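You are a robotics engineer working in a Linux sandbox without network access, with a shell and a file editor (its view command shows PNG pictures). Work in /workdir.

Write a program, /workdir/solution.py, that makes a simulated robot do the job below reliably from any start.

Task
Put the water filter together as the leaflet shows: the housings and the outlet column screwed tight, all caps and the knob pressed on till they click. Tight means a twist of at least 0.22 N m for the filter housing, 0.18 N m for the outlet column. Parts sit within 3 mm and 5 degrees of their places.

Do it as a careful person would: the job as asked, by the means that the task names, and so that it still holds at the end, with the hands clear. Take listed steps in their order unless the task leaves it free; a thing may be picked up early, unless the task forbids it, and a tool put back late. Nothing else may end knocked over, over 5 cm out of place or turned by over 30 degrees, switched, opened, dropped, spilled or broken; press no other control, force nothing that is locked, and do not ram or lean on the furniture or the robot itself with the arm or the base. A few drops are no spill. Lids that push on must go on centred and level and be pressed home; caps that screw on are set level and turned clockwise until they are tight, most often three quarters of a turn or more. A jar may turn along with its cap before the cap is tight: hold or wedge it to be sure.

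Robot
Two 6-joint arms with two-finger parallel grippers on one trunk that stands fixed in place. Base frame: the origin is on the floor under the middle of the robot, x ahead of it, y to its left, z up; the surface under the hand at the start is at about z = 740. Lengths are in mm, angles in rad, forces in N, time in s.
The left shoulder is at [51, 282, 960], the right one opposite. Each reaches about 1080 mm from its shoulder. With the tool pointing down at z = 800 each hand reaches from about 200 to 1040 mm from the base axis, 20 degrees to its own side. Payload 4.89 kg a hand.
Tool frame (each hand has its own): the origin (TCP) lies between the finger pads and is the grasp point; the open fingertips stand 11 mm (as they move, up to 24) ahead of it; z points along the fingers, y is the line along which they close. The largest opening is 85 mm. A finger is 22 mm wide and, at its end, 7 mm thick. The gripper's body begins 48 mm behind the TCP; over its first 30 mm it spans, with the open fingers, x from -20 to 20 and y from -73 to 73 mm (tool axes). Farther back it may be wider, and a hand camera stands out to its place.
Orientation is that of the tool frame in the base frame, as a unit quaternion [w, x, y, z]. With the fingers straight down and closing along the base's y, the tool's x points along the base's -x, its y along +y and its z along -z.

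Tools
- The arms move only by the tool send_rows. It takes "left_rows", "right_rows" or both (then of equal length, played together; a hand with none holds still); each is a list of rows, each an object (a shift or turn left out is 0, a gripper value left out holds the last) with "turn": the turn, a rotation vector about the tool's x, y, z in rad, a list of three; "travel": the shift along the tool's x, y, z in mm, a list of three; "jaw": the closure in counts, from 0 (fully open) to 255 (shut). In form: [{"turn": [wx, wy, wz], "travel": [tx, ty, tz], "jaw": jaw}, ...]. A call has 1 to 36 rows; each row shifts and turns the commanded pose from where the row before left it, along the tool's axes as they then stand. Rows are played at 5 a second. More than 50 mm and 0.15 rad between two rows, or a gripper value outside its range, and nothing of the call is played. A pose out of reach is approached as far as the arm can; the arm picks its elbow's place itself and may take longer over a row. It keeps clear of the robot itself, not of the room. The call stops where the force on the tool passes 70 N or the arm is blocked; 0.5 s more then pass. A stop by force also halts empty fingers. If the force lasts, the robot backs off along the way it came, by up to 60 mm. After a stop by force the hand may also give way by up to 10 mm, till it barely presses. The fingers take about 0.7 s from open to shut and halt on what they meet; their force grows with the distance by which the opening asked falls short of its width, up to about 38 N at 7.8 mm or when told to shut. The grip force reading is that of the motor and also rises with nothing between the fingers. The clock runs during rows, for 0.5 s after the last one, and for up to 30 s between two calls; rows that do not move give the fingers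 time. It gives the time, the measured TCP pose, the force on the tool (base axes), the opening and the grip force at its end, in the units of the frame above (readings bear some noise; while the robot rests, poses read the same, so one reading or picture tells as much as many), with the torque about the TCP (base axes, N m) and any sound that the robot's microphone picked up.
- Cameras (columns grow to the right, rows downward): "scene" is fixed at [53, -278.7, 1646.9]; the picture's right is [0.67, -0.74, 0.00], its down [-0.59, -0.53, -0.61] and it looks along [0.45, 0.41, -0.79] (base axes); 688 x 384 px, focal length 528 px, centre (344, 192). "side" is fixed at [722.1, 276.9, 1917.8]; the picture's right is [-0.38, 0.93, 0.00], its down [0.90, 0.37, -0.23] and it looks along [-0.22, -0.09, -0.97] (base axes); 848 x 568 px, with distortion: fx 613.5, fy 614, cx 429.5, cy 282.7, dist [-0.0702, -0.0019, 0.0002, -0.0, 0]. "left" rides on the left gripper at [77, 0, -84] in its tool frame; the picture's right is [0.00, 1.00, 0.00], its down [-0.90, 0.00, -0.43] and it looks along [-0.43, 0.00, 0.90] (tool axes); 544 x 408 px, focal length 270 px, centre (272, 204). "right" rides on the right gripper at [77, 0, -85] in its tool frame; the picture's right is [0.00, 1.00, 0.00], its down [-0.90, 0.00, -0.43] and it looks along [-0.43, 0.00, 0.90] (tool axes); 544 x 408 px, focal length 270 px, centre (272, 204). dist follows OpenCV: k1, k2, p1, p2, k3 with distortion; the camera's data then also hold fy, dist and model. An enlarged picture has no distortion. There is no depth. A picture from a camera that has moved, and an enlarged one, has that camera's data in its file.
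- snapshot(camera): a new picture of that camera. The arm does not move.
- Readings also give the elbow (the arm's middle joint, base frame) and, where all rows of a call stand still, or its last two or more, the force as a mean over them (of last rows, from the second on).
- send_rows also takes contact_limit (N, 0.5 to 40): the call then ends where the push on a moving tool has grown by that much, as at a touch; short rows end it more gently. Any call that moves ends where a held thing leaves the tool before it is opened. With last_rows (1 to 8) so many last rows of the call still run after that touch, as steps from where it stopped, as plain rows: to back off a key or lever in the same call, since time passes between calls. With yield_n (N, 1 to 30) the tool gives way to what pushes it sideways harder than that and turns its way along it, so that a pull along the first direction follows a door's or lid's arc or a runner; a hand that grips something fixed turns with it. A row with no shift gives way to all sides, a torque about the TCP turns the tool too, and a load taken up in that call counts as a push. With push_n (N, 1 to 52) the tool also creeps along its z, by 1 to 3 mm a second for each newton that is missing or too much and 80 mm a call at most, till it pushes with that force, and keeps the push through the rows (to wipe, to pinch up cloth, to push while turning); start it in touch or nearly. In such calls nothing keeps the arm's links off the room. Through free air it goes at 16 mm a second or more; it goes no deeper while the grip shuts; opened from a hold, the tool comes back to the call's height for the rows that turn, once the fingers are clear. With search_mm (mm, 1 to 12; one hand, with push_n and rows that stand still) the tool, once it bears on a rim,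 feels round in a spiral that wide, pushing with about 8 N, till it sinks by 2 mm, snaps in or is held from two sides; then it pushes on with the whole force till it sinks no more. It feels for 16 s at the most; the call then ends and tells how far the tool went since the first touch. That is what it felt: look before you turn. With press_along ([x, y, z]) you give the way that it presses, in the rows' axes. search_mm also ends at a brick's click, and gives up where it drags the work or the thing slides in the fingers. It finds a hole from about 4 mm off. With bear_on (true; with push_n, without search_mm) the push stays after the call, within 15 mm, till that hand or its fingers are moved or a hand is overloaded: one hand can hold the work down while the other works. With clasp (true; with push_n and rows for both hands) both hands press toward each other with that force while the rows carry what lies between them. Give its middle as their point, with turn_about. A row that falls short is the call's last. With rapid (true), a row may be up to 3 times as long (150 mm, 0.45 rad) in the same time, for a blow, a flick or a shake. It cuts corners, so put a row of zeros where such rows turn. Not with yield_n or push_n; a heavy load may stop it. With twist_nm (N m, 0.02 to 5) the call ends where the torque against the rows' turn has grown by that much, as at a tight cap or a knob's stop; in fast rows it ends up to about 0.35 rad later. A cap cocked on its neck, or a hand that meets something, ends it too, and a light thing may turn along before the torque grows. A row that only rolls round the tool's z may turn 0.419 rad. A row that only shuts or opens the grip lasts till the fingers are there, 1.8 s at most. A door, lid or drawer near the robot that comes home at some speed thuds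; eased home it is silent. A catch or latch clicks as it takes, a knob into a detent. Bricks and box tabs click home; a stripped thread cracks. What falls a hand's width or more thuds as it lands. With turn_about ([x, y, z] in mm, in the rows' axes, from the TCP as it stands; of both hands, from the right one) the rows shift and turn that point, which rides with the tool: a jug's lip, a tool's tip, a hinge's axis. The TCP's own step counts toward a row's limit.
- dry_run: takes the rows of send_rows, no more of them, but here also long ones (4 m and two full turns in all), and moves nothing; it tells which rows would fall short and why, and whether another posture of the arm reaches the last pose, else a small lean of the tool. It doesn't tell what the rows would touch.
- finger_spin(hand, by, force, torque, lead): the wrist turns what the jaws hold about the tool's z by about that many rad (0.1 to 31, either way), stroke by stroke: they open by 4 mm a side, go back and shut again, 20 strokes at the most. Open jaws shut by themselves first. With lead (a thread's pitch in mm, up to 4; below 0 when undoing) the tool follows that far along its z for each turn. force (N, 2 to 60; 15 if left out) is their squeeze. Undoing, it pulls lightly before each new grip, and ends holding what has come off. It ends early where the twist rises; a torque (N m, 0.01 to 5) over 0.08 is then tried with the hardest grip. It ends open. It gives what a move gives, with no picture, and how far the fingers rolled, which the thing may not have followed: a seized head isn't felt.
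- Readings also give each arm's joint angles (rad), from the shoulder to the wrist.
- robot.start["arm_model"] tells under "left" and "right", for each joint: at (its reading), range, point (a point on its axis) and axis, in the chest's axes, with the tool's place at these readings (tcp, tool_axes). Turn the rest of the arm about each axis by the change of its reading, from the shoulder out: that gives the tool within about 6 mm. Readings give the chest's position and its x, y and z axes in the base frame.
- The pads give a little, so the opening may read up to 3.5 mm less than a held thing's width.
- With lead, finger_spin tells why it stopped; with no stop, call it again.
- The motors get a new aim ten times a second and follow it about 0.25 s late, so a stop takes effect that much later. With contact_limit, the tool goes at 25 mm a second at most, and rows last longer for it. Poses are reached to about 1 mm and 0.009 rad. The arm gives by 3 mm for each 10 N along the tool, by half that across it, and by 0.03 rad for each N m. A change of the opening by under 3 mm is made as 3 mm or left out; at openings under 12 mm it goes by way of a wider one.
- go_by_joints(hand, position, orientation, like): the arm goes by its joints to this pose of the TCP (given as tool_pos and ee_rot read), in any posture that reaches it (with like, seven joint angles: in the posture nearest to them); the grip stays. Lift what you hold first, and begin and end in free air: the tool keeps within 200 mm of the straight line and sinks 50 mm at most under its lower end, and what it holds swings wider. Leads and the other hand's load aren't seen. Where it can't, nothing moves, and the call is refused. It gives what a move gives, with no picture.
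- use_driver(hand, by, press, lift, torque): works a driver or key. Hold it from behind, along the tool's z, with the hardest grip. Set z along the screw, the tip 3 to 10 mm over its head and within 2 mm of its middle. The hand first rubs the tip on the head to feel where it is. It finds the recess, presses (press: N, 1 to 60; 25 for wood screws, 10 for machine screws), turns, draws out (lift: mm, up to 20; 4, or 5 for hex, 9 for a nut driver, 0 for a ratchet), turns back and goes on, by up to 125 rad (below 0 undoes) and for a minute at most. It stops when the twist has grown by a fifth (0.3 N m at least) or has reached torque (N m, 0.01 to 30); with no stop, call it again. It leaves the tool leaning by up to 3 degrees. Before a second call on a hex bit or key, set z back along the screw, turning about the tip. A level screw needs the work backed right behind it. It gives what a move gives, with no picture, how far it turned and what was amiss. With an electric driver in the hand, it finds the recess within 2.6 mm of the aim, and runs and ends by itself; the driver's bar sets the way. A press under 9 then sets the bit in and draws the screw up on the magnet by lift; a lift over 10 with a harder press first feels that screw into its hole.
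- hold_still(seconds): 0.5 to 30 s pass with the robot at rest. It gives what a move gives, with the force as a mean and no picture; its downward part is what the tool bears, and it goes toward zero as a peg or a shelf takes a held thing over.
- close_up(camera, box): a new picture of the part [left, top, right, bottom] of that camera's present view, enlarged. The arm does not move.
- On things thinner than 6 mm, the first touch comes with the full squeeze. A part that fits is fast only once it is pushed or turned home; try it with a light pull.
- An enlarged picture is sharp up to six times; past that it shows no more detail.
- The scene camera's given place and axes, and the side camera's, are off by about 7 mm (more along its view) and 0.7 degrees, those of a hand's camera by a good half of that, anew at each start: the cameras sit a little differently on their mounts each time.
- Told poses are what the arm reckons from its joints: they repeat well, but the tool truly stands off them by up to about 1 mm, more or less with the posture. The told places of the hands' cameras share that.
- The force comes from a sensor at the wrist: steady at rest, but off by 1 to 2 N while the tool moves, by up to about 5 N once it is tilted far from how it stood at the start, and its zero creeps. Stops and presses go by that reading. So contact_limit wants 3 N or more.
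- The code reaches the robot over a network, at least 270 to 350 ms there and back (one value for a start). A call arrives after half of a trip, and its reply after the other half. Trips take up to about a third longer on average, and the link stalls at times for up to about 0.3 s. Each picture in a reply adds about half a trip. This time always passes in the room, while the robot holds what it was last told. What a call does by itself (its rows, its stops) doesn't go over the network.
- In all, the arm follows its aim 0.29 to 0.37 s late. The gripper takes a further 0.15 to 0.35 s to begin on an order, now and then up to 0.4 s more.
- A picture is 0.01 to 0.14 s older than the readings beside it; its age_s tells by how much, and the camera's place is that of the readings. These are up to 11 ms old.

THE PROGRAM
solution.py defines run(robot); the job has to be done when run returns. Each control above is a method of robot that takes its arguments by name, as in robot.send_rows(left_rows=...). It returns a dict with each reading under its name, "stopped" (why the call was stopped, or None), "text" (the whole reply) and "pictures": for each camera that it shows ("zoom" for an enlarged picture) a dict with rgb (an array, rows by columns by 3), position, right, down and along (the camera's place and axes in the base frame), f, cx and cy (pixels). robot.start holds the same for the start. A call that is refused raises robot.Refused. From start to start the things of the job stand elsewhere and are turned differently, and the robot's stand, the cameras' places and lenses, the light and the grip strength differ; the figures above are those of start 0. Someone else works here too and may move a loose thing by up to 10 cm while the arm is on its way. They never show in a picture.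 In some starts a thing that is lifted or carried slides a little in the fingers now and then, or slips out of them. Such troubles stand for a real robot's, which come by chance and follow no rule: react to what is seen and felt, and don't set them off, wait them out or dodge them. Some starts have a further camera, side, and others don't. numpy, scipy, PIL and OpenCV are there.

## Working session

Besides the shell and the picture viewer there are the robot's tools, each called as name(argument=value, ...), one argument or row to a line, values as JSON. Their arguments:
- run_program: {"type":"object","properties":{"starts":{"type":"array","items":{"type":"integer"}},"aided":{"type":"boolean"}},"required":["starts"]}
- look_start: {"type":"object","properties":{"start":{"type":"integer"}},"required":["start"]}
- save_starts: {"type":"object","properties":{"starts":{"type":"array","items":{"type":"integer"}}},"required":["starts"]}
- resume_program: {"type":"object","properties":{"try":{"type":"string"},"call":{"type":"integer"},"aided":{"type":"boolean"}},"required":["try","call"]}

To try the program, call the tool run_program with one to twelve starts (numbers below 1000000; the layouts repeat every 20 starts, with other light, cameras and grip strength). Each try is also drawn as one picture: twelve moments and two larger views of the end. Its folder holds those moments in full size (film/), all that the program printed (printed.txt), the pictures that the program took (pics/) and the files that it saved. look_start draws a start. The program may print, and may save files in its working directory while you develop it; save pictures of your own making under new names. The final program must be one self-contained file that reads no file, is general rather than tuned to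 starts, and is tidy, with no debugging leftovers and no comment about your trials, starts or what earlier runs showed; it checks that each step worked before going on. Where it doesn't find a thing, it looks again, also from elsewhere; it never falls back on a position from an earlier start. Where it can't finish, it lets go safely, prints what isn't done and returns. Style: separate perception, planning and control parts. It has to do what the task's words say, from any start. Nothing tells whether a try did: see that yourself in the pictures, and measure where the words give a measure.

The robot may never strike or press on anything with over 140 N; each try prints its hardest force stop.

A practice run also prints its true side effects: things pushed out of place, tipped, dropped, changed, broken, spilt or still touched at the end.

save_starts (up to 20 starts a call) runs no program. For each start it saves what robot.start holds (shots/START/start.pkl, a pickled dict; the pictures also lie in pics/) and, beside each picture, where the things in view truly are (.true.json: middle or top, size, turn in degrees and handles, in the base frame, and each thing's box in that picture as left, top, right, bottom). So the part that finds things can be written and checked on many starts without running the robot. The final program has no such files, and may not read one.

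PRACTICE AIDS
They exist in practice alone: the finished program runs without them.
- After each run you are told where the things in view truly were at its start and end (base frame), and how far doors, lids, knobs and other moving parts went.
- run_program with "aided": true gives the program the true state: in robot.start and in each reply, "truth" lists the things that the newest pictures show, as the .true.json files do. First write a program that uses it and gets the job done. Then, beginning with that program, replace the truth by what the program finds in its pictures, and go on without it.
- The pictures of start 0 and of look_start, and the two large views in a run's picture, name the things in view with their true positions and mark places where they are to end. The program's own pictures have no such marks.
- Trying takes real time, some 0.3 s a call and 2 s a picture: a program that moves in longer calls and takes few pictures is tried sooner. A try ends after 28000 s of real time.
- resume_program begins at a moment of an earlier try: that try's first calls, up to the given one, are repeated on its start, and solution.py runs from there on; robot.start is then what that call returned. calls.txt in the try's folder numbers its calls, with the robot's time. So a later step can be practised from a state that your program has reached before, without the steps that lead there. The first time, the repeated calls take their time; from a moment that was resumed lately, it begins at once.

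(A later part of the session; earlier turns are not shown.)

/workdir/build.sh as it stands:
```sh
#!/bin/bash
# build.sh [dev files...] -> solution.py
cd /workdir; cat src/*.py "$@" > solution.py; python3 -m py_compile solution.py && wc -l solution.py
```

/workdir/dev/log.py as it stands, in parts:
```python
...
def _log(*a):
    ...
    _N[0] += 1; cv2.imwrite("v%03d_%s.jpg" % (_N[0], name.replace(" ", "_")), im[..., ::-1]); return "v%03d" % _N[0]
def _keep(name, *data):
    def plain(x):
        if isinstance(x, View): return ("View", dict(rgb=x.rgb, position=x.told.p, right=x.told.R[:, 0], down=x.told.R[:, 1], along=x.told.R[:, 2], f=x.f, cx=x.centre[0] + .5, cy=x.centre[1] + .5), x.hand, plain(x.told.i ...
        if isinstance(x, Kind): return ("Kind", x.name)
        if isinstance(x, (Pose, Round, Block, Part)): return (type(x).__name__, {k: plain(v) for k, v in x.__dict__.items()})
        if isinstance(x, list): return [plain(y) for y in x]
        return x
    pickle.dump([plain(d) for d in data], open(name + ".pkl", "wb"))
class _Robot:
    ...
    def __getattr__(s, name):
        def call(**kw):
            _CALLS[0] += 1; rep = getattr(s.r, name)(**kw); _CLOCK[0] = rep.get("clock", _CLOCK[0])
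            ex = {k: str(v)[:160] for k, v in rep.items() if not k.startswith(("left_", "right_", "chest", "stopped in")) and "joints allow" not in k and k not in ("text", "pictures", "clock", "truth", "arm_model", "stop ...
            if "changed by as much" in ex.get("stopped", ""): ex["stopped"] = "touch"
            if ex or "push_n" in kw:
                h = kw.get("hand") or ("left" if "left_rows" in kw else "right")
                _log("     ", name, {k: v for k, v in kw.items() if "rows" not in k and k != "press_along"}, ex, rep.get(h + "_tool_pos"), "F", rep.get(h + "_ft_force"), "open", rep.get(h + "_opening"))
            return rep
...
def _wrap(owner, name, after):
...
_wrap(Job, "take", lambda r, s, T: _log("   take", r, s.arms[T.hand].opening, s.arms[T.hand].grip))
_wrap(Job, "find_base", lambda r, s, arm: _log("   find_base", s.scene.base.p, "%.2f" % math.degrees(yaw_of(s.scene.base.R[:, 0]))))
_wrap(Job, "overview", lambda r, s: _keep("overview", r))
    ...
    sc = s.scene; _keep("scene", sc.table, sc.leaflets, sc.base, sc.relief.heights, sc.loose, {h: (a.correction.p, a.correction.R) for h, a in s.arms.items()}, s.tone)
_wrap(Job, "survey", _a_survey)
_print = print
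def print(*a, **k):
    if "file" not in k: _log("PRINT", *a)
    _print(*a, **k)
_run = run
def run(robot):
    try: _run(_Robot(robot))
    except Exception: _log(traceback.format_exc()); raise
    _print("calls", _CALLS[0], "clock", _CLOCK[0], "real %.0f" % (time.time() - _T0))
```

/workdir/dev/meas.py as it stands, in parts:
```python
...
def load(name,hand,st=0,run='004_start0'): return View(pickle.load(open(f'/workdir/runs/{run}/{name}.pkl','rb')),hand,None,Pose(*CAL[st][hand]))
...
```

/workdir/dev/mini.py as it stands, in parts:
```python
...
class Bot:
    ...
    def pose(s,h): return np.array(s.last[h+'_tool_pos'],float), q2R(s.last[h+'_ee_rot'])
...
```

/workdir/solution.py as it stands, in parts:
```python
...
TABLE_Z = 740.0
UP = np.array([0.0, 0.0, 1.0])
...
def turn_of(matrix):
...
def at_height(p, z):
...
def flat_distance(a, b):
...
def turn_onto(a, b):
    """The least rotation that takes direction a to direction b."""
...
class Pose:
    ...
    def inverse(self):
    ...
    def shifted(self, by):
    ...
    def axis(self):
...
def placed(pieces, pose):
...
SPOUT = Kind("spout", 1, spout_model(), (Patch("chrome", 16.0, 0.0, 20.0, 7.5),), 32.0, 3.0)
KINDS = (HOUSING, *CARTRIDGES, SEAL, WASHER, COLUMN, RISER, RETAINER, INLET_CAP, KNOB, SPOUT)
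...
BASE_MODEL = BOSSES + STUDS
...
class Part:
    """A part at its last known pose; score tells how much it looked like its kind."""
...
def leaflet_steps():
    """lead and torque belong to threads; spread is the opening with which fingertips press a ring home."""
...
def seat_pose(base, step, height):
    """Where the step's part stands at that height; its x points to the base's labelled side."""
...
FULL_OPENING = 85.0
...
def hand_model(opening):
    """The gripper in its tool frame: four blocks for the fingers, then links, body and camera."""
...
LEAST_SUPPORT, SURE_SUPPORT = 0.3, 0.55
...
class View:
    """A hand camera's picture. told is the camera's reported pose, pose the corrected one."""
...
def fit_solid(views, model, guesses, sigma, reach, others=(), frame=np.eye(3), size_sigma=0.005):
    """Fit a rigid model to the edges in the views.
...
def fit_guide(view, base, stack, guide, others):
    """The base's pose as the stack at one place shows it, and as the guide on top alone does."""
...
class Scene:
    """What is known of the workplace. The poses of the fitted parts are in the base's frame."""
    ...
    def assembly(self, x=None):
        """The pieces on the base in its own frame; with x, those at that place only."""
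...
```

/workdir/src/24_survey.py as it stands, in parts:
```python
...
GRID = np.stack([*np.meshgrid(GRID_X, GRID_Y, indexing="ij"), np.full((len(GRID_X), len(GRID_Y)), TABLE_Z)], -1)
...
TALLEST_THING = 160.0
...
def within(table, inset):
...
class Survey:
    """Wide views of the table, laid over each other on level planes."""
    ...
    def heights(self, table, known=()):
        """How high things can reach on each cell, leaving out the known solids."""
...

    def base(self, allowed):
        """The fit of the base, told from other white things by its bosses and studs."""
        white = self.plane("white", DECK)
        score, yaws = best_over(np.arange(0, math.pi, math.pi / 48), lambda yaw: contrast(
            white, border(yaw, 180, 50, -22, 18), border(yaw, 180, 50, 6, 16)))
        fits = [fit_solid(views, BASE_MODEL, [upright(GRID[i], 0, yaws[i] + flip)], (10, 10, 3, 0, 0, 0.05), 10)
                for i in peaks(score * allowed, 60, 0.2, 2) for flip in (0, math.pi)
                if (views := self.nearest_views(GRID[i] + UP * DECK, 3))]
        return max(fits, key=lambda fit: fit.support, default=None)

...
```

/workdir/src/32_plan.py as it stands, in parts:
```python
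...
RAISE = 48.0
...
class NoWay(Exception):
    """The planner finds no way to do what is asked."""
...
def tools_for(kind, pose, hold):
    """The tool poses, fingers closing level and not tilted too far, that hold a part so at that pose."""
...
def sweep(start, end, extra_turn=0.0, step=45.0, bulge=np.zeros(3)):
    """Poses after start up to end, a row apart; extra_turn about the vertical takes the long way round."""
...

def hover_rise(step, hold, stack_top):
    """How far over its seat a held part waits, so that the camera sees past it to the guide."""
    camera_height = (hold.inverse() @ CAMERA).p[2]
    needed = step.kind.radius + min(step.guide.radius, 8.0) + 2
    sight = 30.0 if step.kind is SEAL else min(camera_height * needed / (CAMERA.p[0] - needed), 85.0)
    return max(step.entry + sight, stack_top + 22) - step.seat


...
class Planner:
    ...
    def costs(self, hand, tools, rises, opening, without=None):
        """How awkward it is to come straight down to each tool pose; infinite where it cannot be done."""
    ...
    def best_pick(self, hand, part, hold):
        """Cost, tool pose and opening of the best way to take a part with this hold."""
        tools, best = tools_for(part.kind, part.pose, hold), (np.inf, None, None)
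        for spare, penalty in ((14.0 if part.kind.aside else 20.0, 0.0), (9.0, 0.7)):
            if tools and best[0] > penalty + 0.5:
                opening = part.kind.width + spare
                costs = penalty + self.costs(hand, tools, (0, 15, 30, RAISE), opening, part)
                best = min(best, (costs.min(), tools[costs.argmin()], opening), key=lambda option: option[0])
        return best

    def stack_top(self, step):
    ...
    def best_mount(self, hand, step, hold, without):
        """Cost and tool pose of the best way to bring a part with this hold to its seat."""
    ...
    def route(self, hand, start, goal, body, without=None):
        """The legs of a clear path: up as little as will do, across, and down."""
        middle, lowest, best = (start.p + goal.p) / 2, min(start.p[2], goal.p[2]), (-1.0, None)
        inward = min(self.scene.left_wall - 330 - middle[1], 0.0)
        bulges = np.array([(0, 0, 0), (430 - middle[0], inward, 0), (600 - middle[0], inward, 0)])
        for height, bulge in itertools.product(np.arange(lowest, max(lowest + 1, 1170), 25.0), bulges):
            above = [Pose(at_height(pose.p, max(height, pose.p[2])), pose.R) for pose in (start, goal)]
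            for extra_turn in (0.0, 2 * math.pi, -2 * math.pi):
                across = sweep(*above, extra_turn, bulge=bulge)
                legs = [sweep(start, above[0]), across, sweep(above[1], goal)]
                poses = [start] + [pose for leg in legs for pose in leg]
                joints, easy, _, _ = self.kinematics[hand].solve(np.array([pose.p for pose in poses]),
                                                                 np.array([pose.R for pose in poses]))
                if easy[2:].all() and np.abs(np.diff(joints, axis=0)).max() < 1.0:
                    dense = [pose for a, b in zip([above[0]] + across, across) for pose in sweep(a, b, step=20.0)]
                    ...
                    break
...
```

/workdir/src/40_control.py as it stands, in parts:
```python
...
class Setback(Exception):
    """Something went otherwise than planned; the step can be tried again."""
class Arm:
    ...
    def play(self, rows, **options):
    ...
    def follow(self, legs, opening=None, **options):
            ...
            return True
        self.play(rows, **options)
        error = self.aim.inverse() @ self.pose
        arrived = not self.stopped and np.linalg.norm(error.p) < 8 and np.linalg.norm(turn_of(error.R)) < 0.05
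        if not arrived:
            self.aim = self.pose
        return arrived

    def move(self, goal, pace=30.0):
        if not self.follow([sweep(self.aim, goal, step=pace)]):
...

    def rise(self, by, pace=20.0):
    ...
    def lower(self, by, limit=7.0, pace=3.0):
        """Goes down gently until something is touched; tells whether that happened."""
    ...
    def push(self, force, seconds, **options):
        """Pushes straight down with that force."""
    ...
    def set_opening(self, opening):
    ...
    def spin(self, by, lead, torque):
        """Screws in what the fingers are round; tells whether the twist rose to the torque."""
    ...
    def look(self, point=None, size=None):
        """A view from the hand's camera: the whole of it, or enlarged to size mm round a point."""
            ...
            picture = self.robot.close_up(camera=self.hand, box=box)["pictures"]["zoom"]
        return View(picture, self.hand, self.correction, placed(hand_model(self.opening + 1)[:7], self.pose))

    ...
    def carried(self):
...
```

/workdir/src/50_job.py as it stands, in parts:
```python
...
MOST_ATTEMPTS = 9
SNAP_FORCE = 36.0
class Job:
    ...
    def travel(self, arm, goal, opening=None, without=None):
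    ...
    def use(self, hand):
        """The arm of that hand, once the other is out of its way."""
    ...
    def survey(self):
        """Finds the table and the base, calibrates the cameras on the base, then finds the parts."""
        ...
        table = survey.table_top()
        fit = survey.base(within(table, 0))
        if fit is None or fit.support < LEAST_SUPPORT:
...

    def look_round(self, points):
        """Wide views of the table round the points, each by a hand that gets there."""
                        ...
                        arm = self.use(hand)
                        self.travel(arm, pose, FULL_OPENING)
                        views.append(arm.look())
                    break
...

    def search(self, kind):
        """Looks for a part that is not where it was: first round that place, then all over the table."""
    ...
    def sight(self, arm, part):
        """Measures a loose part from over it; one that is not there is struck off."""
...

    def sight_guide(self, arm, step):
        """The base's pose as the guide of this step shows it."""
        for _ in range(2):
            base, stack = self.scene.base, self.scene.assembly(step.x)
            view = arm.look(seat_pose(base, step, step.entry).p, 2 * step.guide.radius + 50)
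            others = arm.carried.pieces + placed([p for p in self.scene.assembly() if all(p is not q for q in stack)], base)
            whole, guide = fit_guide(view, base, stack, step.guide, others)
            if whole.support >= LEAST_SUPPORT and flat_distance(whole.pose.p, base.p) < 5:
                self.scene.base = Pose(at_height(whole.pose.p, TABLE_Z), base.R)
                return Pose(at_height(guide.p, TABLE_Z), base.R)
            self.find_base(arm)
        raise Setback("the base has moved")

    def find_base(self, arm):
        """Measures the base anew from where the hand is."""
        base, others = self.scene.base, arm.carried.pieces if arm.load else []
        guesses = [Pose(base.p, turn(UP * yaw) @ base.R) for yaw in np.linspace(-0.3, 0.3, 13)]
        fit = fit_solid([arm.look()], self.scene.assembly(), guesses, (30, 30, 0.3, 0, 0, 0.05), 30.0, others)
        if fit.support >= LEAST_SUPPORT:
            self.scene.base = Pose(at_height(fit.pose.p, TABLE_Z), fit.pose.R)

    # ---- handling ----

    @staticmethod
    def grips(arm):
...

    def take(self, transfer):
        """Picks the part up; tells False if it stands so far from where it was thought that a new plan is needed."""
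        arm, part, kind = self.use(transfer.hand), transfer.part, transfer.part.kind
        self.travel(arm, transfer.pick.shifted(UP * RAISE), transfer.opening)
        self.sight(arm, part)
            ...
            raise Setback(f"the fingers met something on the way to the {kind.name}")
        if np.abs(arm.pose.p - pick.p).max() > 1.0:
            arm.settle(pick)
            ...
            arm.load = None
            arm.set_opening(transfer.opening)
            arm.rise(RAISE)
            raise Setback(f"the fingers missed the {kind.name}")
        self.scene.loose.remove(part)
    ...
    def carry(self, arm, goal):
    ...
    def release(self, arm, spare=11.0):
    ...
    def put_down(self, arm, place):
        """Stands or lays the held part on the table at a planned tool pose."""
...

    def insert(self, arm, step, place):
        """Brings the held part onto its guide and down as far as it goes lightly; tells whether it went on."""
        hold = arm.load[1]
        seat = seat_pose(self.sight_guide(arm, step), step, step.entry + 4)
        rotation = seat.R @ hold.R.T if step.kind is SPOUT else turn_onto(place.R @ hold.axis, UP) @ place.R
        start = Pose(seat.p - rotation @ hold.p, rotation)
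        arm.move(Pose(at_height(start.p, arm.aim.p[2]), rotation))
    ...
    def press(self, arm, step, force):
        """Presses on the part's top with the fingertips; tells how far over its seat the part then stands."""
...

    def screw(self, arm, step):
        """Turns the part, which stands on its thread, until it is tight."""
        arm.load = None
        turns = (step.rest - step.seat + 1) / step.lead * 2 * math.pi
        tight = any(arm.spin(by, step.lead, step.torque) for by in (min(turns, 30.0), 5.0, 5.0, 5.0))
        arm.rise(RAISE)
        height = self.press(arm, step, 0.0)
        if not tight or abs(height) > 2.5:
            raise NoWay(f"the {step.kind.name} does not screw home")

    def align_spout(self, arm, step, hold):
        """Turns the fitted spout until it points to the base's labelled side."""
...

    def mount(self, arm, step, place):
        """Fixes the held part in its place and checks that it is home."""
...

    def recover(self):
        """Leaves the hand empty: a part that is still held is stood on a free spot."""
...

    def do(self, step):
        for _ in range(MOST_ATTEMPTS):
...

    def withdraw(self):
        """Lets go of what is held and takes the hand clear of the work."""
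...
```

View /workdir/pics/m.png

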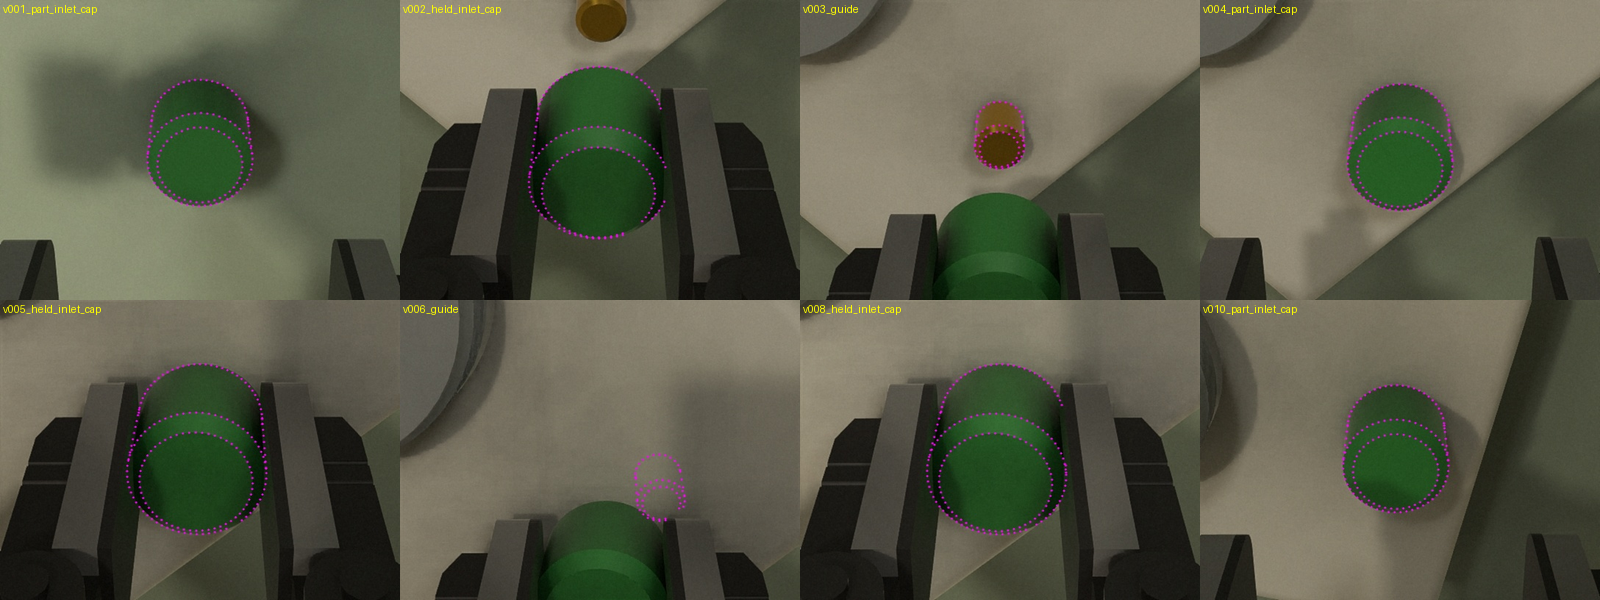

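```bash
cd /workdir && python3 - <<'EOF'
import re
p='src/40_control.py'; s=open(p).read()
old=s[s.index("        self.play(rows, **options)\n        error"):s.index("    def move(self")]
new='''        self.play(rows, **options)
        error = self.aim.inverse() @ self.pose
        apart, twisted = np.linalg.norm(error.p), np.linalg.norm(turn_of(error.R))
        if self.stopped or apart > 2.5 or twisted > 0.03:
            self.aim = self.pose
        return not self.stopped and apart < 22 and twisted < 0.1

'''
s=s.replace(old,new)
s=s.replace('''        return View(picture, self.hand, self.correction, placed(hand_model(self.opening + 1)[:7], self.pose))''',
'''        in_view = placed(hand_model(self.opening + 1)[:7], self.pose)
        if point is None and self.load:
            in_view += self.carried.pieces
        return View(picture, self.hand, self.correction, in_view)''')
open(p,'w').write(s)

p='src/24_survey.py'; s=open(p).read()
s=s.replace('''    def base(self, allowed):
        """The fit of the base, told from other white things by its bosses and studs."""''','''    def base(self, allowed, model):
        """The fit of the base, told from other white things by the model of what stands on it."""''')
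s=s.replace("fits = [fit_solid(views, BASE_MODEL, [upright","fits = [fit_solid(views, model, [upright")
open(p,'w').write(s)

p='src/32_plan.py'; s=open(p).read()
s=s.replace('''def hover_rise(step, hold, stack_top):''','''def approach_rise(part):
    """How far over its grasp the open hand waits, so that the fingertips clear the part's top."""
    return max(RAISE, abs(part.pose.axis[2]) * (part.kind.height - part.kind.tips) + 20)


def descent(start, end):
    """Poses straight down to end, closer together at the heights where things stand."""
    between = Pose(at_height(end.p, np.clip(TABLE_Z + TALLEST_THING + 50, end.p[2], start.p[2])), end.R)
    return sweep(start, between) + sweep(between, end, step=16.0)


def hover_rise(step, hold, stack_top):''')
s=s.replace("legs = [sweep(start, above[0]), across, sweep(above[1], goal)]","legs = [sweep(start, above[0]), across, descent(above[1], goal)]")
s=s.replace("costs = penalty + self.costs(hand, tools, (0, 15, 30, RAISE), opening, part)","costs = penalty + self.costs(hand, tools, (0, 15, 30, approach_rise(part)), opening, part)")
open(p,'w').write(s)

p='src/50_job.py'; s=open(p).read()
s=s.replace("fit = survey.base(within(table, 0))","fit = survey.base(within(table, 0), BASE_MODEL)")
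s=s.replace("self.travel(arm, pose, FULL_OPENING)\n","self.travel(arm, pose, None if arm.load else FULL_OPENING)\n")
old=s[s.index("    def sight_guide"):s.index("    # ---- handling")]
new='''    def sight_guide(self, arm, step):
        """The base's pose as the guide of this step shows it; None if the guide is not where it was."""
        base, stack = self.scene.base, self.scene.assembly(step.x)
        view = arm.look(seat_pose(base, step, step.entry).p, 2 * step.guide.radius + 50)
        others = placed([piece for piece in self.scene.assembly() if all(piece is not own for own in stack)], base)
        whole, guide = fit_guide(view, base, stack, step.guide, others + arm.carried.pieces)
        if whole.support < LEAST_SUPPORT or flat_distance(whole.pose.p, base.p) > 5:
            return None
        self.scene.base = Pose(at_height(whole.pose.p, TABLE_Z), base.R)
        return Pose(at_height(guide.p, TABLE_Z), base.R)

    def find_base(self):
        """Looks for the base round where it was."""
        near, views = self.scene.base.p, []
        allowed = np.linalg.norm(GRID - at_height(near, TABLE_Z), axis=2) < 220
        for offsets in (((40, 90), (40, -90)), ((-90, 0), (140, 0))):
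            views += self.look_round([near + (dx, dy, 0) for dx, dy in offsets])
            fit = Survey(views, self.tone).base(allowed, self.scene.assembly()) if views else None
            if fit is not None and fit.support >= LEAST_SUPPORT:
                self.scene.base = Pose(at_height(fit.pose.p, TABLE_Z), fit.pose.R)
                return
        raise Setback("the filter's base is not to be seen")

'''
s=s.replace(old,new)
old=s[s.index("        self.travel(arm, transfer.pick.shifted(UP * RAISE)"):s.index("        if np.abs(arm.pose.p - pick.p)")]
new='''        rise = approach_rise(part)
        self.travel(arm, transfer.pick.shifted(UP * rise), transfer.opening)
        self.sight(arm, part)
        pick = min(tools_for(kind, part.pose, transfer.hold), key=lambda tool: np.linalg.norm(tool.R - transfer.pick.R))
        if flat_distance(pick.p, transfer.pick.p) > 6:
            return False
        arm.move(pick.shifted(UP * rise))
        if arm.lower(rise, 10.0, 5.0) and arm.pose.p[2] > pick.p[2] + 2.5:
            arm.rise(rise)
            raise Setback(f"the fingers met something on the way to the {kind.name}")
'''
s=s.replace(old,new)
s=s.replace('''            arm.set_opening(transfer.opening)
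            arm.rise(RAISE)
''','''            arm.set_opening(transfer.opening)
            arm.rise(rise)
''')
s=s.replace('''    def insert(self, arm, step, place):
        """Brings the held part onto its guide and down as far as it goes lightly; tells whether it went on."""
        hold = arm.load[1]
        seat = seat_pose(self.sight_guide(arm, step), step, step.entry + 4)
        rotation = seat.R @ hold.R.T if step.kind is SPOUT else turn_onto(place.R @ hold.axis, UP) @ place.R
''','''    def insert(self, arm, step, base):
        """Brings the held part onto its guide and down as far as it goes lightly; tells whether it went on."""
        hold, seat = arm.load[1], seat_pose(base, step, step.entry + 4)
        rotation = seat.R @ hold.R.T if step.kind is SPOUT else turn_onto(arm.aim.R @ hold.axis, UP) @ arm.aim.R
''')
old=s[s.index("    def screw(self"):s.index("    def align_spout")]
new='''    def screw(self, arm, step):
        """Turns the part, which stands on its thread between the fingers, until it is tight."""
        arm.load = None
        turns = (step.rest - step.seat + 1) / step.lead * 2 * math.pi
        tight = any(arm.spin(by, step.lead, step.torque) for by in (min(turns, 30.0), 5.0, 5.0, 5.0))
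        arm.rise(RAISE)
        height = self.press(arm, step, 0.0)
        if not tight or abs(height) > 2.5:
            raise NoWay(f"the {step.kind.name} does not screw home")

'''
s=s.replace(old,new)
old=s[s.index("    def mount(self"):s.index("    def recover")]
new='''    def mount(self, arm, step):
        """Brings the held part onto its guide."""
        for _ in range(4):
            cost, place = self.planner.best_mount(arm.hand, step, arm.load[1], None)
            if not np.isfinite(cost):
                break
            hover = place.shifted(UP * hover_rise(step, arm.load[1], self.planner.stack_top(step)))
            self.carry(arm, hover)
            base = self.sight_guide(arm, step)
            if base is None:
                self.find_base()
                self.use(arm.hand)
            elif self.insert(arm, step, base):
                self.last_seen[step.kind] = arm.carried.middle
                return
            else:
                arm.move(Pose(at_height(arm.aim.p, hover.p[2]), arm.aim.R), 15.0)
        raise Setback(f"the {step.kind.name} does not go on")

    def fix(self, arm, step):
        """Presses or screws home the part that is on its guide, and checks it; tells False if it is not there."""
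        kind, hold = step.kind, arm.load and arm.load[1]
        if step.fixing == "screw":
            self.screw(arm, step)
            return True
        if arm.load:
            if step.fixing == "snap":
                arm.push(SNAP_FORCE, 2.4)
            self.release(arm, 8.0 if kind.aside else 11.0)
            arm.rise(RAISE)
        if kind is SPOUT and hold:
            self.align_spout(arm, step, hold)
        if step.fixing in ("snap", "press"):
            height = self.press(arm, step, 12.0 if step.fixing == "press" else 0.0 if "snap" in arm.heard else 45.0)
            if height > 2.0:
                arm.heard = ""
                raise Setback(f"the {kind.name} is not home")
            return height > -2.5
        return True

'''
s=s.replace(old,new)
old=s[s.index("    def do(self"):s.index("    def withdraw")]
new='''    def fetch(self, step):
        """Takes a part one transfer on; tells whether it is then on its guide."""
        if not any(part.kind is step.kind for part in self.scene.loose):
            self.search(step.kind)
        transfer = self.planner.transfer(step, [part for part in self.scene.loose if part.kind is step.kind], self.busy)
        if not self.take(transfer):
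            return False
        if transfer.staged:
            self.put_down(self.arms[transfer.hand], transfer.place)
        else:
            self.mount(self.arms[transfer.hand], step)
        return not transfer.staged

    def do(self, step):
        on_guide = False
        for _ in range(MOST_ATTEMPTS):
            try:
                on_guide = on_guide or self.fetch(step)
                on_guide = on_guide and self.fix(self.arms[self.busy], step)
                if on_guide:
                    self.scene.fitted.append(Part(step.kind, seat_pose(Pose(np.zeros(3)), step, step.seat)))
                    return
            except Setback as setback:
                print(f"Trying again: {setback}.")
                if not on_guide:
                    self.recover()
        raise NoWay(f"the {step.kind.name} could not be fitted")

'''
s=s.replace(old,new)
open(p,'w').write(s)

p='dev/log.py'; s=open(p).read()
s=s.replace('''def _keep(name, *data):
    def plain(x):
        if isinstance(x, View): return''','''def plain(x):
        if isinstance(x, View): return''')
s=s.replace('''        return x
    pickle.dump([plain(d) for d in data], open(name + ".pkl", "wb"))''','''        if isinstance(x, dict): return ("dict", [(plain(k), plain(v)) for k, v in x.items()])
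        return x
def unplain(x):
    if isinstance(x, list): return [unplain(y) for y in x]
    if isinstance(x, tuple) and x and isinstance(x[0], str):
        if x[0] == "Kind": return next(k for k in KINDS if k.name == x[1])
        if x[0] == "dict": return {unplain(k): unplain(v) for k, v in x[1]}
        if x[0] in ("Pose", "Round", "Block", "Part"): return globals()[x[0]](**{k: unplain(v) for k, v in x[1].items()})
    return x
def _keep(name, *data):
    pickle.dump([plain(d) for d in data], open(name + ".pkl", "wb"))
_ALL = open("all.txt", "w"); _STATE = None''')
s=s.replace('''            if ex or "push_n" in kw:
                h = kw.get("hand") or ("left" if "left_rows" in kw else "right")
''','''            h = kw.get("hand") or kw.get("camera") or ("left" if "left_rows" in kw else "right")
            if name not in ("snapshot", "close_up"):
                print("c%d t%.1f real %.0f" % (_CALLS[0], _CLOCK[0], time.time() - _T0), name, h, len(kw.get(h + "_rows", [])), {k: v for k, v in kw.items() if "rows" not in k and k != "press_along"}, "aim", _JOB[0].arms[h].aim.p, "at", rep.get(h + "_tool_pos"), "F", rep.get(h + "_ft_force"), "T", rep.get(h + "_wrist_torque"), "open", rep.get(h + "_opening"), rep.get(h + "_grasp_force"), ex, file=_ALL); _ALL.flush()
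            if name not in ("snapshot", "close_up") and (ex or "push_n" in kw):
''')
s=s.replace('_wrap(Job, "find_base", lambda r, s, arm:','_wrap(Job, "find_base", lambda r, s:')
s=s.replace('''_wrap(Job, "survey", _a_survey)''','''_wrap(Job, "survey", _a_survey)
_wrap(Job, "__init__", lambda r, s, robot: _JOB.__setitem__(0, s))
_do, _survey = Job.do, Job.survey
def _do_logged(s, step):
    sc, index = s.scene, len(s.scene.fitted)
    if _STATE and [(q.kind, q.x) for q in leaflet_steps()].index((step.kind, step.x)) < index: return
    _keep("state%02d" % index, dict(call=_CALLS[0], table=sc.table, leaflets=sc.leaflets, base=sc.base, heights=sc.relief.heights.astype(np.uint8), rail=sc.rail, loose=sc.loose, fitted=sc.fitted,
        corr={h: a.correction for h, a in s.arms.items()}, tone=s.tone, busy=s.busy, last=s.last_seen))
    _log("==== STEP", index, step.kind.name, "real %.0f" % (time.time() - _T0), "cpu %.0f" % time.process_time())
    _do(s, step)
def _survey_or_state(s):
    if not _STATE: return _survey(s)
    import base64, zlib
    d = unplain(pickle.loads(zlib.decompress(base64.b64decode(_STATE)))[0]); _CALLS[0] = d["call"]
    s.scene = Scene(d["table"], d["leaflets"], d["base"], d["heights"].astype(np.float32)); s.scene.rail, s.scene.loose, s.scene.fitted = d["rail"], d["loose"], d["fitted"]
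    s.planner, s.tone, s.busy, s.last_seen = Planner(s.scene, s.kinematics), d["tone"], d["busy"], d["last"]
    for h, a in s.arms.items(): a.correction = d["corr"][h]
Job.do, Job.survey = _do_logged, _survey_or_state''')
open(p,'w').write(s)
open('dev/resume.py','w').write('''"""dev/resume.py RUN STEP -> builds solution.py that goes on from that step; prints the call number"""
import sys, pickle, base64, zlib, subprocess
raw = open(f"/workdir/runs/{sys.argv[1]}/state{int(sys.argv[2]):02d}.pkl", "rb").read()
open("/workdir/dev/state.py", "w").write("_STATE = %r\\n" % base64.b64encode(zlib.compress(raw)).decode())
subprocess.run(["/workdir/build.sh", "dev/log.py", "dev/state.py"] + sys.argv[3:])
print("call", dict(pickle.loads(raw)[0][1])["call"])
''')
EOF
./build.sh dev/log.py; cat dev/p1.py | head -50; cat dev/lib.py
```

```text
2057 solution.py
import sys
args=sys.argv[1:]; sys.argv=sys.argv[:1]; __name__='x'
exec(open('/workdir/dev/s1.py').read())
def scene_of(st):
    D=pickle.load(open(f'/workdir/runs/006_start{st}/data.pkl','rb')); V=[]
    for h,pic,rd in D['survey']:
        T=Pose(np.array(rd[h+'_tool_pos']),q2R(rd[h+'_ee_rot'])); V.append(View(pic,h,Pose(*CAL[st][h]),placed(hand_model(85)[:7],T)))
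    S=Survey(V,{h:table_tone([v for v in V if v.hand==h]) for h in HANDS})
    table=S.table_top(); B=S.base(within(table,0)).pose; S.ignore(placed([SLAB],B)); leaf=S.leaflets(table)
    parts,H=S.kit(table,B,leaf); sc=Scene(table,leaf,B,H); sc.add_kit(parts,H)
    s=D['start']; chest=Pose(np.array(s['chest position'],float),np.array(s['chest axes'],float).T)
    return sc,{h:Kinematics(s['arm_model'][h],chest) for h in HANDS}
ang=lambda T:'%4.0f/%3.0f'%(math.degrees(wrap(yaw_of(T.R[:,1])-math.pi/2)),math.degrees(math.asin(T.R[2,0])))
def simulate(sc,K,verbose):
    P=Planner(sc,K); hand='left'; at={'left':Pose(np.array([400,300,1100.]),DOWN),'right':Pose(np.array([330,-480,1100.]),DOWN)}; line=''
    for step in leaflet_steps():
        for k in range(4):
            t0=time.time()
            try:
                T=P.transfer(step,[p for p in sc.loose if p.kind is step.kind],hand); hand=T.hand; t1=time.time()
                P.route(hand,at[hand],T.pick.shifted(UP*RAISE),hand_skin(round(T.opening)),T.part)
                sc.loose.remove(T.part)
                body=np.r_[hand_skin(round(step.kind.width)),skin(placed(step.kind.model,T.hold))]
                goal=T.place.shifted(UP*(RAISE if T.staged else hover_rise(step,T.hold,P.stack_top(step))))
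                legs=P.route(hand,T.pick.shifted(UP*RAISE),goal,body); at[hand]=goal.shifted(UP*30)
                if step.fixing!='slide' and not T.staged: tt=P.touch(hand,step,T.place)
            except NoWay as e:
                print('   FAIL',step.kind.name,e,[p.middle.round() for p in sc.loose if p.kind is step.kind]); break
            if verbose or T.cost>3 or time.time()-t0>8 or (T.staged and step.kind is not HOUSING): print('  ',step.kind.name,hand,'STAGE' if T.staged else '',T.pick.p.round(),ang(T.pick),T.opening,'->',T.place.p.round(),ang(T.place),'cost %.1f'%T.cost,'z %.0f'%max(p.p[2] for p in legs[1]),'t %.1f %.1f'%(t1-t0,time.time()-t1), ang(tt) if step.fixing!='slide' and not T.staged else '')
            line+=hand[0].upper() if T.staged else hand[0]
            if not T.staged: break
            sc.loose.append(Part(step.kind,T.place@T.hold))
        sc.fitted.append(Part(step.kind,seat_pose(NOFIX,step,step.seat)))
    print('  ',line)
for st in map(int,args):
    t=time.time(); sc,K=scene_of(st); print('start',st,errors(st,sc.loose)); simulate(sc,K,len(args)==1); print('   t=%.0f'%(time.time()-t))
import glob,pickle,sys,os,time
for _f in sorted(glob.glob('/workdir/src/[0-8]*.py')): exec(compile(open(_f).read(),_f,'exec'))
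sys.path[:0]=['/workdir/dev','/workdir']
from montage import montage
np.set_printoptions(precision=2,suppress=True,linewidth=160)
NOFIX=Pose(np.zeros(3))
def draw(view,pieces,others=(),scale=1,color=(255,0,255),img=None,step=5):
    im=cv2.resize(view.rgb,None,fx=scale,fy=scale,interpolation=cv2.INTER_CUBIC) if img is None else img
    p,t=view.outline(pieces,others,step)
    for u in view.project(p):
        cv2.circle(im,tuple(np.round(((u+.5)*scale-.5)*16).astype(int).tolist()),10,color,-1,cv2.LINE_AA,4)
    return im
```

```bash
cd /workdir && python3 - <<'EOF'
p='dev/log.py'; s=open(p).read()
s=s.replace('''    if "file" not in k: _log("PRINT", *a)
''','''    if "file" not in k:
        _log("PRINT", *a); _SETBACKS[0] -= 1
        if _SETBACKS[0] == -1 and "Trying" in a[0]: raise NoWay("DEV: too many setbacks")
''').replace("_print = print","_print = print; _SETBACKS = [4]")
open(p,'w').write(s)
EOF
./build.sh dev/log.py
```

```text
2059 solution.py
```

run_program(
  starts=[0,2,3,4],
)

```text
start 0: the program ran to its end; ended at 1314 s after 555 calls; force stops 0; side effects: none; picture: runs/023_start0/film.png
truly, at the start (base frame, mm): filter base middle [601.0, 201.0, 764.0], turned -93.0 degrees; housing seal middle [423.0, 315.0, 758.0], turned -91.0 degrees; riser pipe middle [580.0, -19.0, 798.0], turned -97.0 degrees; sediment cartridge middle [500.0, 402.0, 776.0], turned -151.0 degrees; housing seal middle [422.0, 227.0, 758.0], turned -91.0 degrees; riser pipe middle [625.0, -25.0, 798.0], turned -97.0 degrees; carbon cartridge middle [377.0, 402.0, 776.0], turned -26.0 degrees; housing seal middle [421.0, 139.0, 758.0], turned -91.0 degrees; riser pipe middle [669.0, -30.0, 798.0], turned -97.0 degrees; resin cartridge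 middle [655.0, 647.0, 776.0], turned 54.0 degrees; outlet washer middle [421.0, 72.0, 758.0], turned -91.0 degrees; filter spout middle [836.0, -128.0, 760.0], turned 60.0 degrees; retainer cap middle [695.0, 91.0, 748.0], turned -136.0 degrees; filter housing middle [408.0, 516.0, 769.0], turned -53.0 degrees; retainer cap middle [484.0, -5.0, 748.0], turned 131.0 degrees; filter housing middle [563.0, 621.0, 769.0], turned -74.0 degrees
truly, at the end (base frame, mm): filter base middle [599.0, 201.0, 764.0], turned -93.0 degrees; housing seal middle [601.0, 215.0, 774.0], turned -91.0 degrees; riser pipe middle [604.0, 301.0, 824.0], turned -68.0 degrees; sediment cartridge middle [604.0, 301.0, 825.0], turned -166.0 degrees; housing seal middle [604.0, 301.0, 774.0], turned -91.0 degrees; riser pipe middle [600.0, 215.0, 824.0], turned -67.0 degrees; carbon cartridge middle [600.0, 216.0, 825.0], turned -42.0 degrees; housing seal middle [596.0, 130.0, 774.0], turned -91.0 degrees; riser pipe middle [596.0, 130.0, 824.0], turned -81.0 degrees; resin cartridge middle [596.0, 129.0, 825.0], turned 114.0 degrees; outlet washer middle [592.0, 56.0, 774.0], turned -79.0 degrees; filter spout middle [836.0, -128.0, 760.0], turned 60.0 degrees; retainer cap middle [600.0, 215.0, 870.0], turned -151.0 degrees; filter housing middle [604.0, 301.0, 834.0], turned 176.0 degrees; retainer cap middle [604.0, 301.0, 870.0], turned 161.0 degrees; filter housing middle [600.0, 215.0, 834.0], turned -21.0 degrees
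Trying again: the left arm was held up: stopped in row 8 (left hand): the held thing left the tool; the commanded pose is now the measured one.
Trying again: the outlet washer is not home.
Trying again: the outlet washer is not home.
Trying again: the outlet washer is not home.
Stopped: DEV: too many setbacks. Not fitted: outlet washer, outlet column, spout, knob.
calls 555 clock 1313.5 real 2444

start 2: the program ran to its end; ended at 1541 s after 596 calls; force stops 0; side effects: none; picture: runs/023_start2/film.png
truly, at the start (base frame, mm): filter base middle [613.0, 153.0, 764.0], turned 81.0 degrees; housing seal middle [471.0, 264.0, 758.0], turned -91.0 degrees; riser pipe middle [542.0, -101.0, 798.0], turned -79.0 degrees; sediment cartridge middle [390.0, 210.0, 776.0], turned 65.0 degrees; housing seal middle [470.0, 176.0, 758.0], turned -91.0 degrees; riser pipe middle [586.0, -92.0, 798.0], turned -79.0 degrees; carbon cartridge middle [381.0, 299.0, 776.0], turned -51.0 degrees; housing seal middle [468.0, 88.0, 758.0], turned -91.0 degrees; riser pipe middle [630.0, -84.0, 798.0], turned -79.0 degrees; resin cartridge middle [708.0, 441.0, 776.0], turned 7.0 degrees; outlet washer middle [467.0, 21.0, 758.0], turned -91.0 degrees; filter spout middle [646.0, -202.0, 760.0], turned -99.0 degrees; retainer cap middle [461.0, -49.0, 748.0], turned -71.0 degrees; filter housing middle [452.0, 423.0, 769.0], turned -54.0 degrees; retainer cap middle [394.0, -167.0, 748.0], turned 125.0 degrees; filter housing middle [408.0, 561.0, 769.0], turned -9.0 degrees
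truly, at the end (base frame, mm): filter base middle [607.0, 154.0, 764.0], turned 81.0 degrees; housing seal middle [592.0, 55.0, 774.0], turned -104.0 degrees; riser pipe middle [618.0, 225.0, 824.0], turned -49.0 degrees; sediment cartridge middle [592.0, 55.0, 825.0], turned 64.0 degrees; housing seal middle [605.0, 140.0, 774.0], turned -91.0 degrees; riser pipe middle [605.0, 140.0, 824.0], turned -64.0 degrees; carbon cartridge middle [605.0, 140.0, 825.0], turned -65.0 degrees; housing seal middle [618.0, 226.0, 774.0], turned -95.0 degrees; riser pipe middle [592.0, 55.0, 824.0], turned -79.0 degrees; resin cartridge middle [618.0, 225.0, 825.0], turned -8.0 degrees; outlet washer middle [628.0, 297.0, 774.0], turned -93.0 degrees; filter spout middle [667.0, 292.0, 912.0], turned 82.0 degrees; retainer cap middle [618.0, 225.0, 870.0], turned -11.0 degrees; filter housing middle [592.0, 55.0, 834.0], turned 165.0 degrees; retainer cap middle [605.0, 140.0, 870.0], turned 157.0 degrees; filter housing middle [605.0, 140.0, 834.0], turned 169.0 degrees
Trying again: the right arm was held up: stopped in row 1 (right hand): the held thing left the tool; the commanded pose is now the measured one.
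The filter is put together.
calls 596 clock 1540.9 real 2852

start 3: the program ran to its end; ended at 269 s after 143 calls; force stops 0; side effects: wf seal0 is still touched; picture: runs/023_start3/film.png
truly, at the start (base frame, mm): filter base middle [600.0, 159.0, 764.0], turned -83.0 degrees; housing seal middle [421.0, 337.0, 758.0], turned -80.0 degrees; riser pipe middle [527.0, -69.0, 798.0], turned -103.0 degrees; sediment cartridge middle [335.0, 109.0, 776.0], turned 39.0 degrees; housing seal middle [437.0, 251.0, 758.0], turned -80.0 degrees; riser pipe middle [571.0, -79.0, 798.0], turned -103.0 degrees; carbon cartridge middle [569.0, 451.0, 776.0], turned 149.0 degrees; housing seal middle [452.0, 164.0, 758.0], turned -80.0 degrees; riser pipe middle [614.0, -89.0, 798.0], turned -103.0 degrees; resin cartridge middle [439.0, 592.0, 776.0], turned -26.0 degrees; outlet washer middle [464.0, 98.0, 758.0], turned -80.0 degrees; filter spout middle [401.0, -21.0, 760.0], turned 58.0 degrees; retainer cap middle [488.0, -163.0, 748.0], turned -48.0 degrees; filter housing middle [450.0, 476.0, 769.0], turned -174.0 degrees; retainer cap middle [429.0, -121.0, 748.0], turned -107.0 degrees; filter housing middle [632.0, 601.0, 769.0], turned -34.0 degrees
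truly, at the end (base frame, mm): filter base middle [600.0, 159.0, 764.0], turned -83.0 degrees; housing seal middle [329.0, 449.0, 1078.0], turned -94.0 degrees; riser pipe middle [527.0, -69.0, 798.0], turned -103.0 degrees; sediment cartridge middle [335.0, 109.0, 776.0], turned 39.0 degrees; housing seal middle [430.0, 251.0, 758.0], turned -96.0 degrees; riser pipe middle [571.0, -79.0, 798.0], turned -103.0 degrees; carbon cartridge middle [569.0, 451.0, 776.0], turned 149.0 degrees; housing seal middle [642.0, 396.0, 742.0], turned -62.0 degrees; riser pipe middle [614.0, -89.0, 798.0], turned -103.0 degrees; resin cartridge middle [439.0, 592.0, 776.0], turned -26.0 degrees; outlet washer middle [463.0, 96.0, 758.0], turned -80.0 degrees; filter spout middle [401.0, -21.0, 760.0], turned 58.0 degrees; retainer cap middle [488.0, -163.0, 748.0], turned -48.0 degrees; filter housing middle [450.0, 476.0, 769.0], turned -174.0 degrees; retainer cap middle [429.0, -121.0, 748.0], turned -107.0 degrees; filter housing middle [632.0, 601.0, 769.0], turned -34.0 degrees
Trying again: the fingers missed the seal.
Trying again: the fingers missed the seal.
Trying again: the seal does not go on.
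Trying again: the fingers missed the seal.
Stopped: DEV: too many setbacks. Not fitted: seal, seal, seal, riser pipe, riser pipe, riser pipe, sediment cartridge, carbon cartridge, resin cartridge, retainer cap, retainer cap, retainer cap, housing, housing, housing, outlet washer, outlet column, spout, knob.
calls 143 clock 268.6 real 417

start 4: the program ran to its end; ended at 21 s after 16 calls; force stops 0; side effects: none; picture: runs/023_start4/film.png
truly, at the start (base frame, mm): filter base middle [493.0, 197.0, 764.0], turned -89.0 degrees; housing seal middle [300.0, 339.0, 758.0], turned -89.0 degrees; riser pipe middle [437.0, -30.0, 798.0], turned -90.0 degrees; sediment cartridge middle [219.0, 355.0, 776.0], turned 19.0 degrees; housing seal middle [302.0, 251.0, 758.0], turned -89.0 degrees; riser pipe middle [482.0, -30.0, 798.0], turned -90.0 degrees; carbon cartridge middle [281.0, 561.0, 776.0], turned -177.0 degrees; housing seal middle [304.0, 163.0, 758.0], turned -89.0 degrees; riser pipe middle [527.0, -30.0, 798.0], turned -90.0 degrees; resin cartridge middle [210.0, 281.0, 776.0], turned -179.0 degrees; outlet washer middle [306.0, 97.0, 758.0], turned -89.0 degrees; filter spout middle [377.0, -88.0, 760.0], turned -94.0 degrees; retainer cap middle [470.0, -179.0, 748.0], turned 14.0 degrees; filter housing middle [455.0, 644.0, 769.0], turned -104.0 degrees; retainer cap middle [388.0, -175.0, 748.0], turned -105.0 degrees; filter housing middle [330.0, 488.0, 769.0], turned 175.0 degrees
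truly, at the end (base frame, mm): filter base middle [493.0, 197.0, 764.0], turned -89.0 degrees; housing seal middle [300.0, 339.0, 758.0], turned -89.0 degrees; riser pipe middle [437.0, -30.0, 798.0], turned -90.0 degrees; sediment cartridge middle [219.0, 355.0, 776.0], turned 19.0 degrees; housing seal middle [302.0, 251.0, 758.0], turned -89.0 degrees; riser pipe middle [482.0, -30.0, 798.0], turned -90.0 degrees; carbon cartridge middle [281.0, 561.0, 776.0], turned -177.0 degrees; housing seal middle [304.0, 163.0, 758.0], turned -89.0 degrees; riser pipe middle [527.0, -30.0, 798.0], turned -90.0 degrees; resin cartridge middle [210.0, 281.0, 776.0], turned -179.0 degrees; outlet washer middle [306.0, 97.0, 758.0], turned -89.0 degrees; filter spout middle [377.0, -88.0, 760.0], turned -94.0 degrees; retainer cap middle [470.0, -179.0, 748.0], turned 14.0 degrees; filter housing middle [455.0, 644.0, 769.0], turned -104.0 degrees; retainer cap middle [388.0, -175.0, 748.0], turned -105.0 degrees; filter housing middle [330.0, 488.0, 769.0], turned 175.0 degrees
Stopped: no clear path. Not fitted: inlet cap, seal, seal, seal, riser pipe, riser pipe, riser pipe, sediment cartridge, carbon cartridge, resin cartridge, retainer cap, retainer cap, retainer cap, housing, housing, housing, outlet washer, outlet column, spout, knob.
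calls 16 clock 20.8 real 32
```

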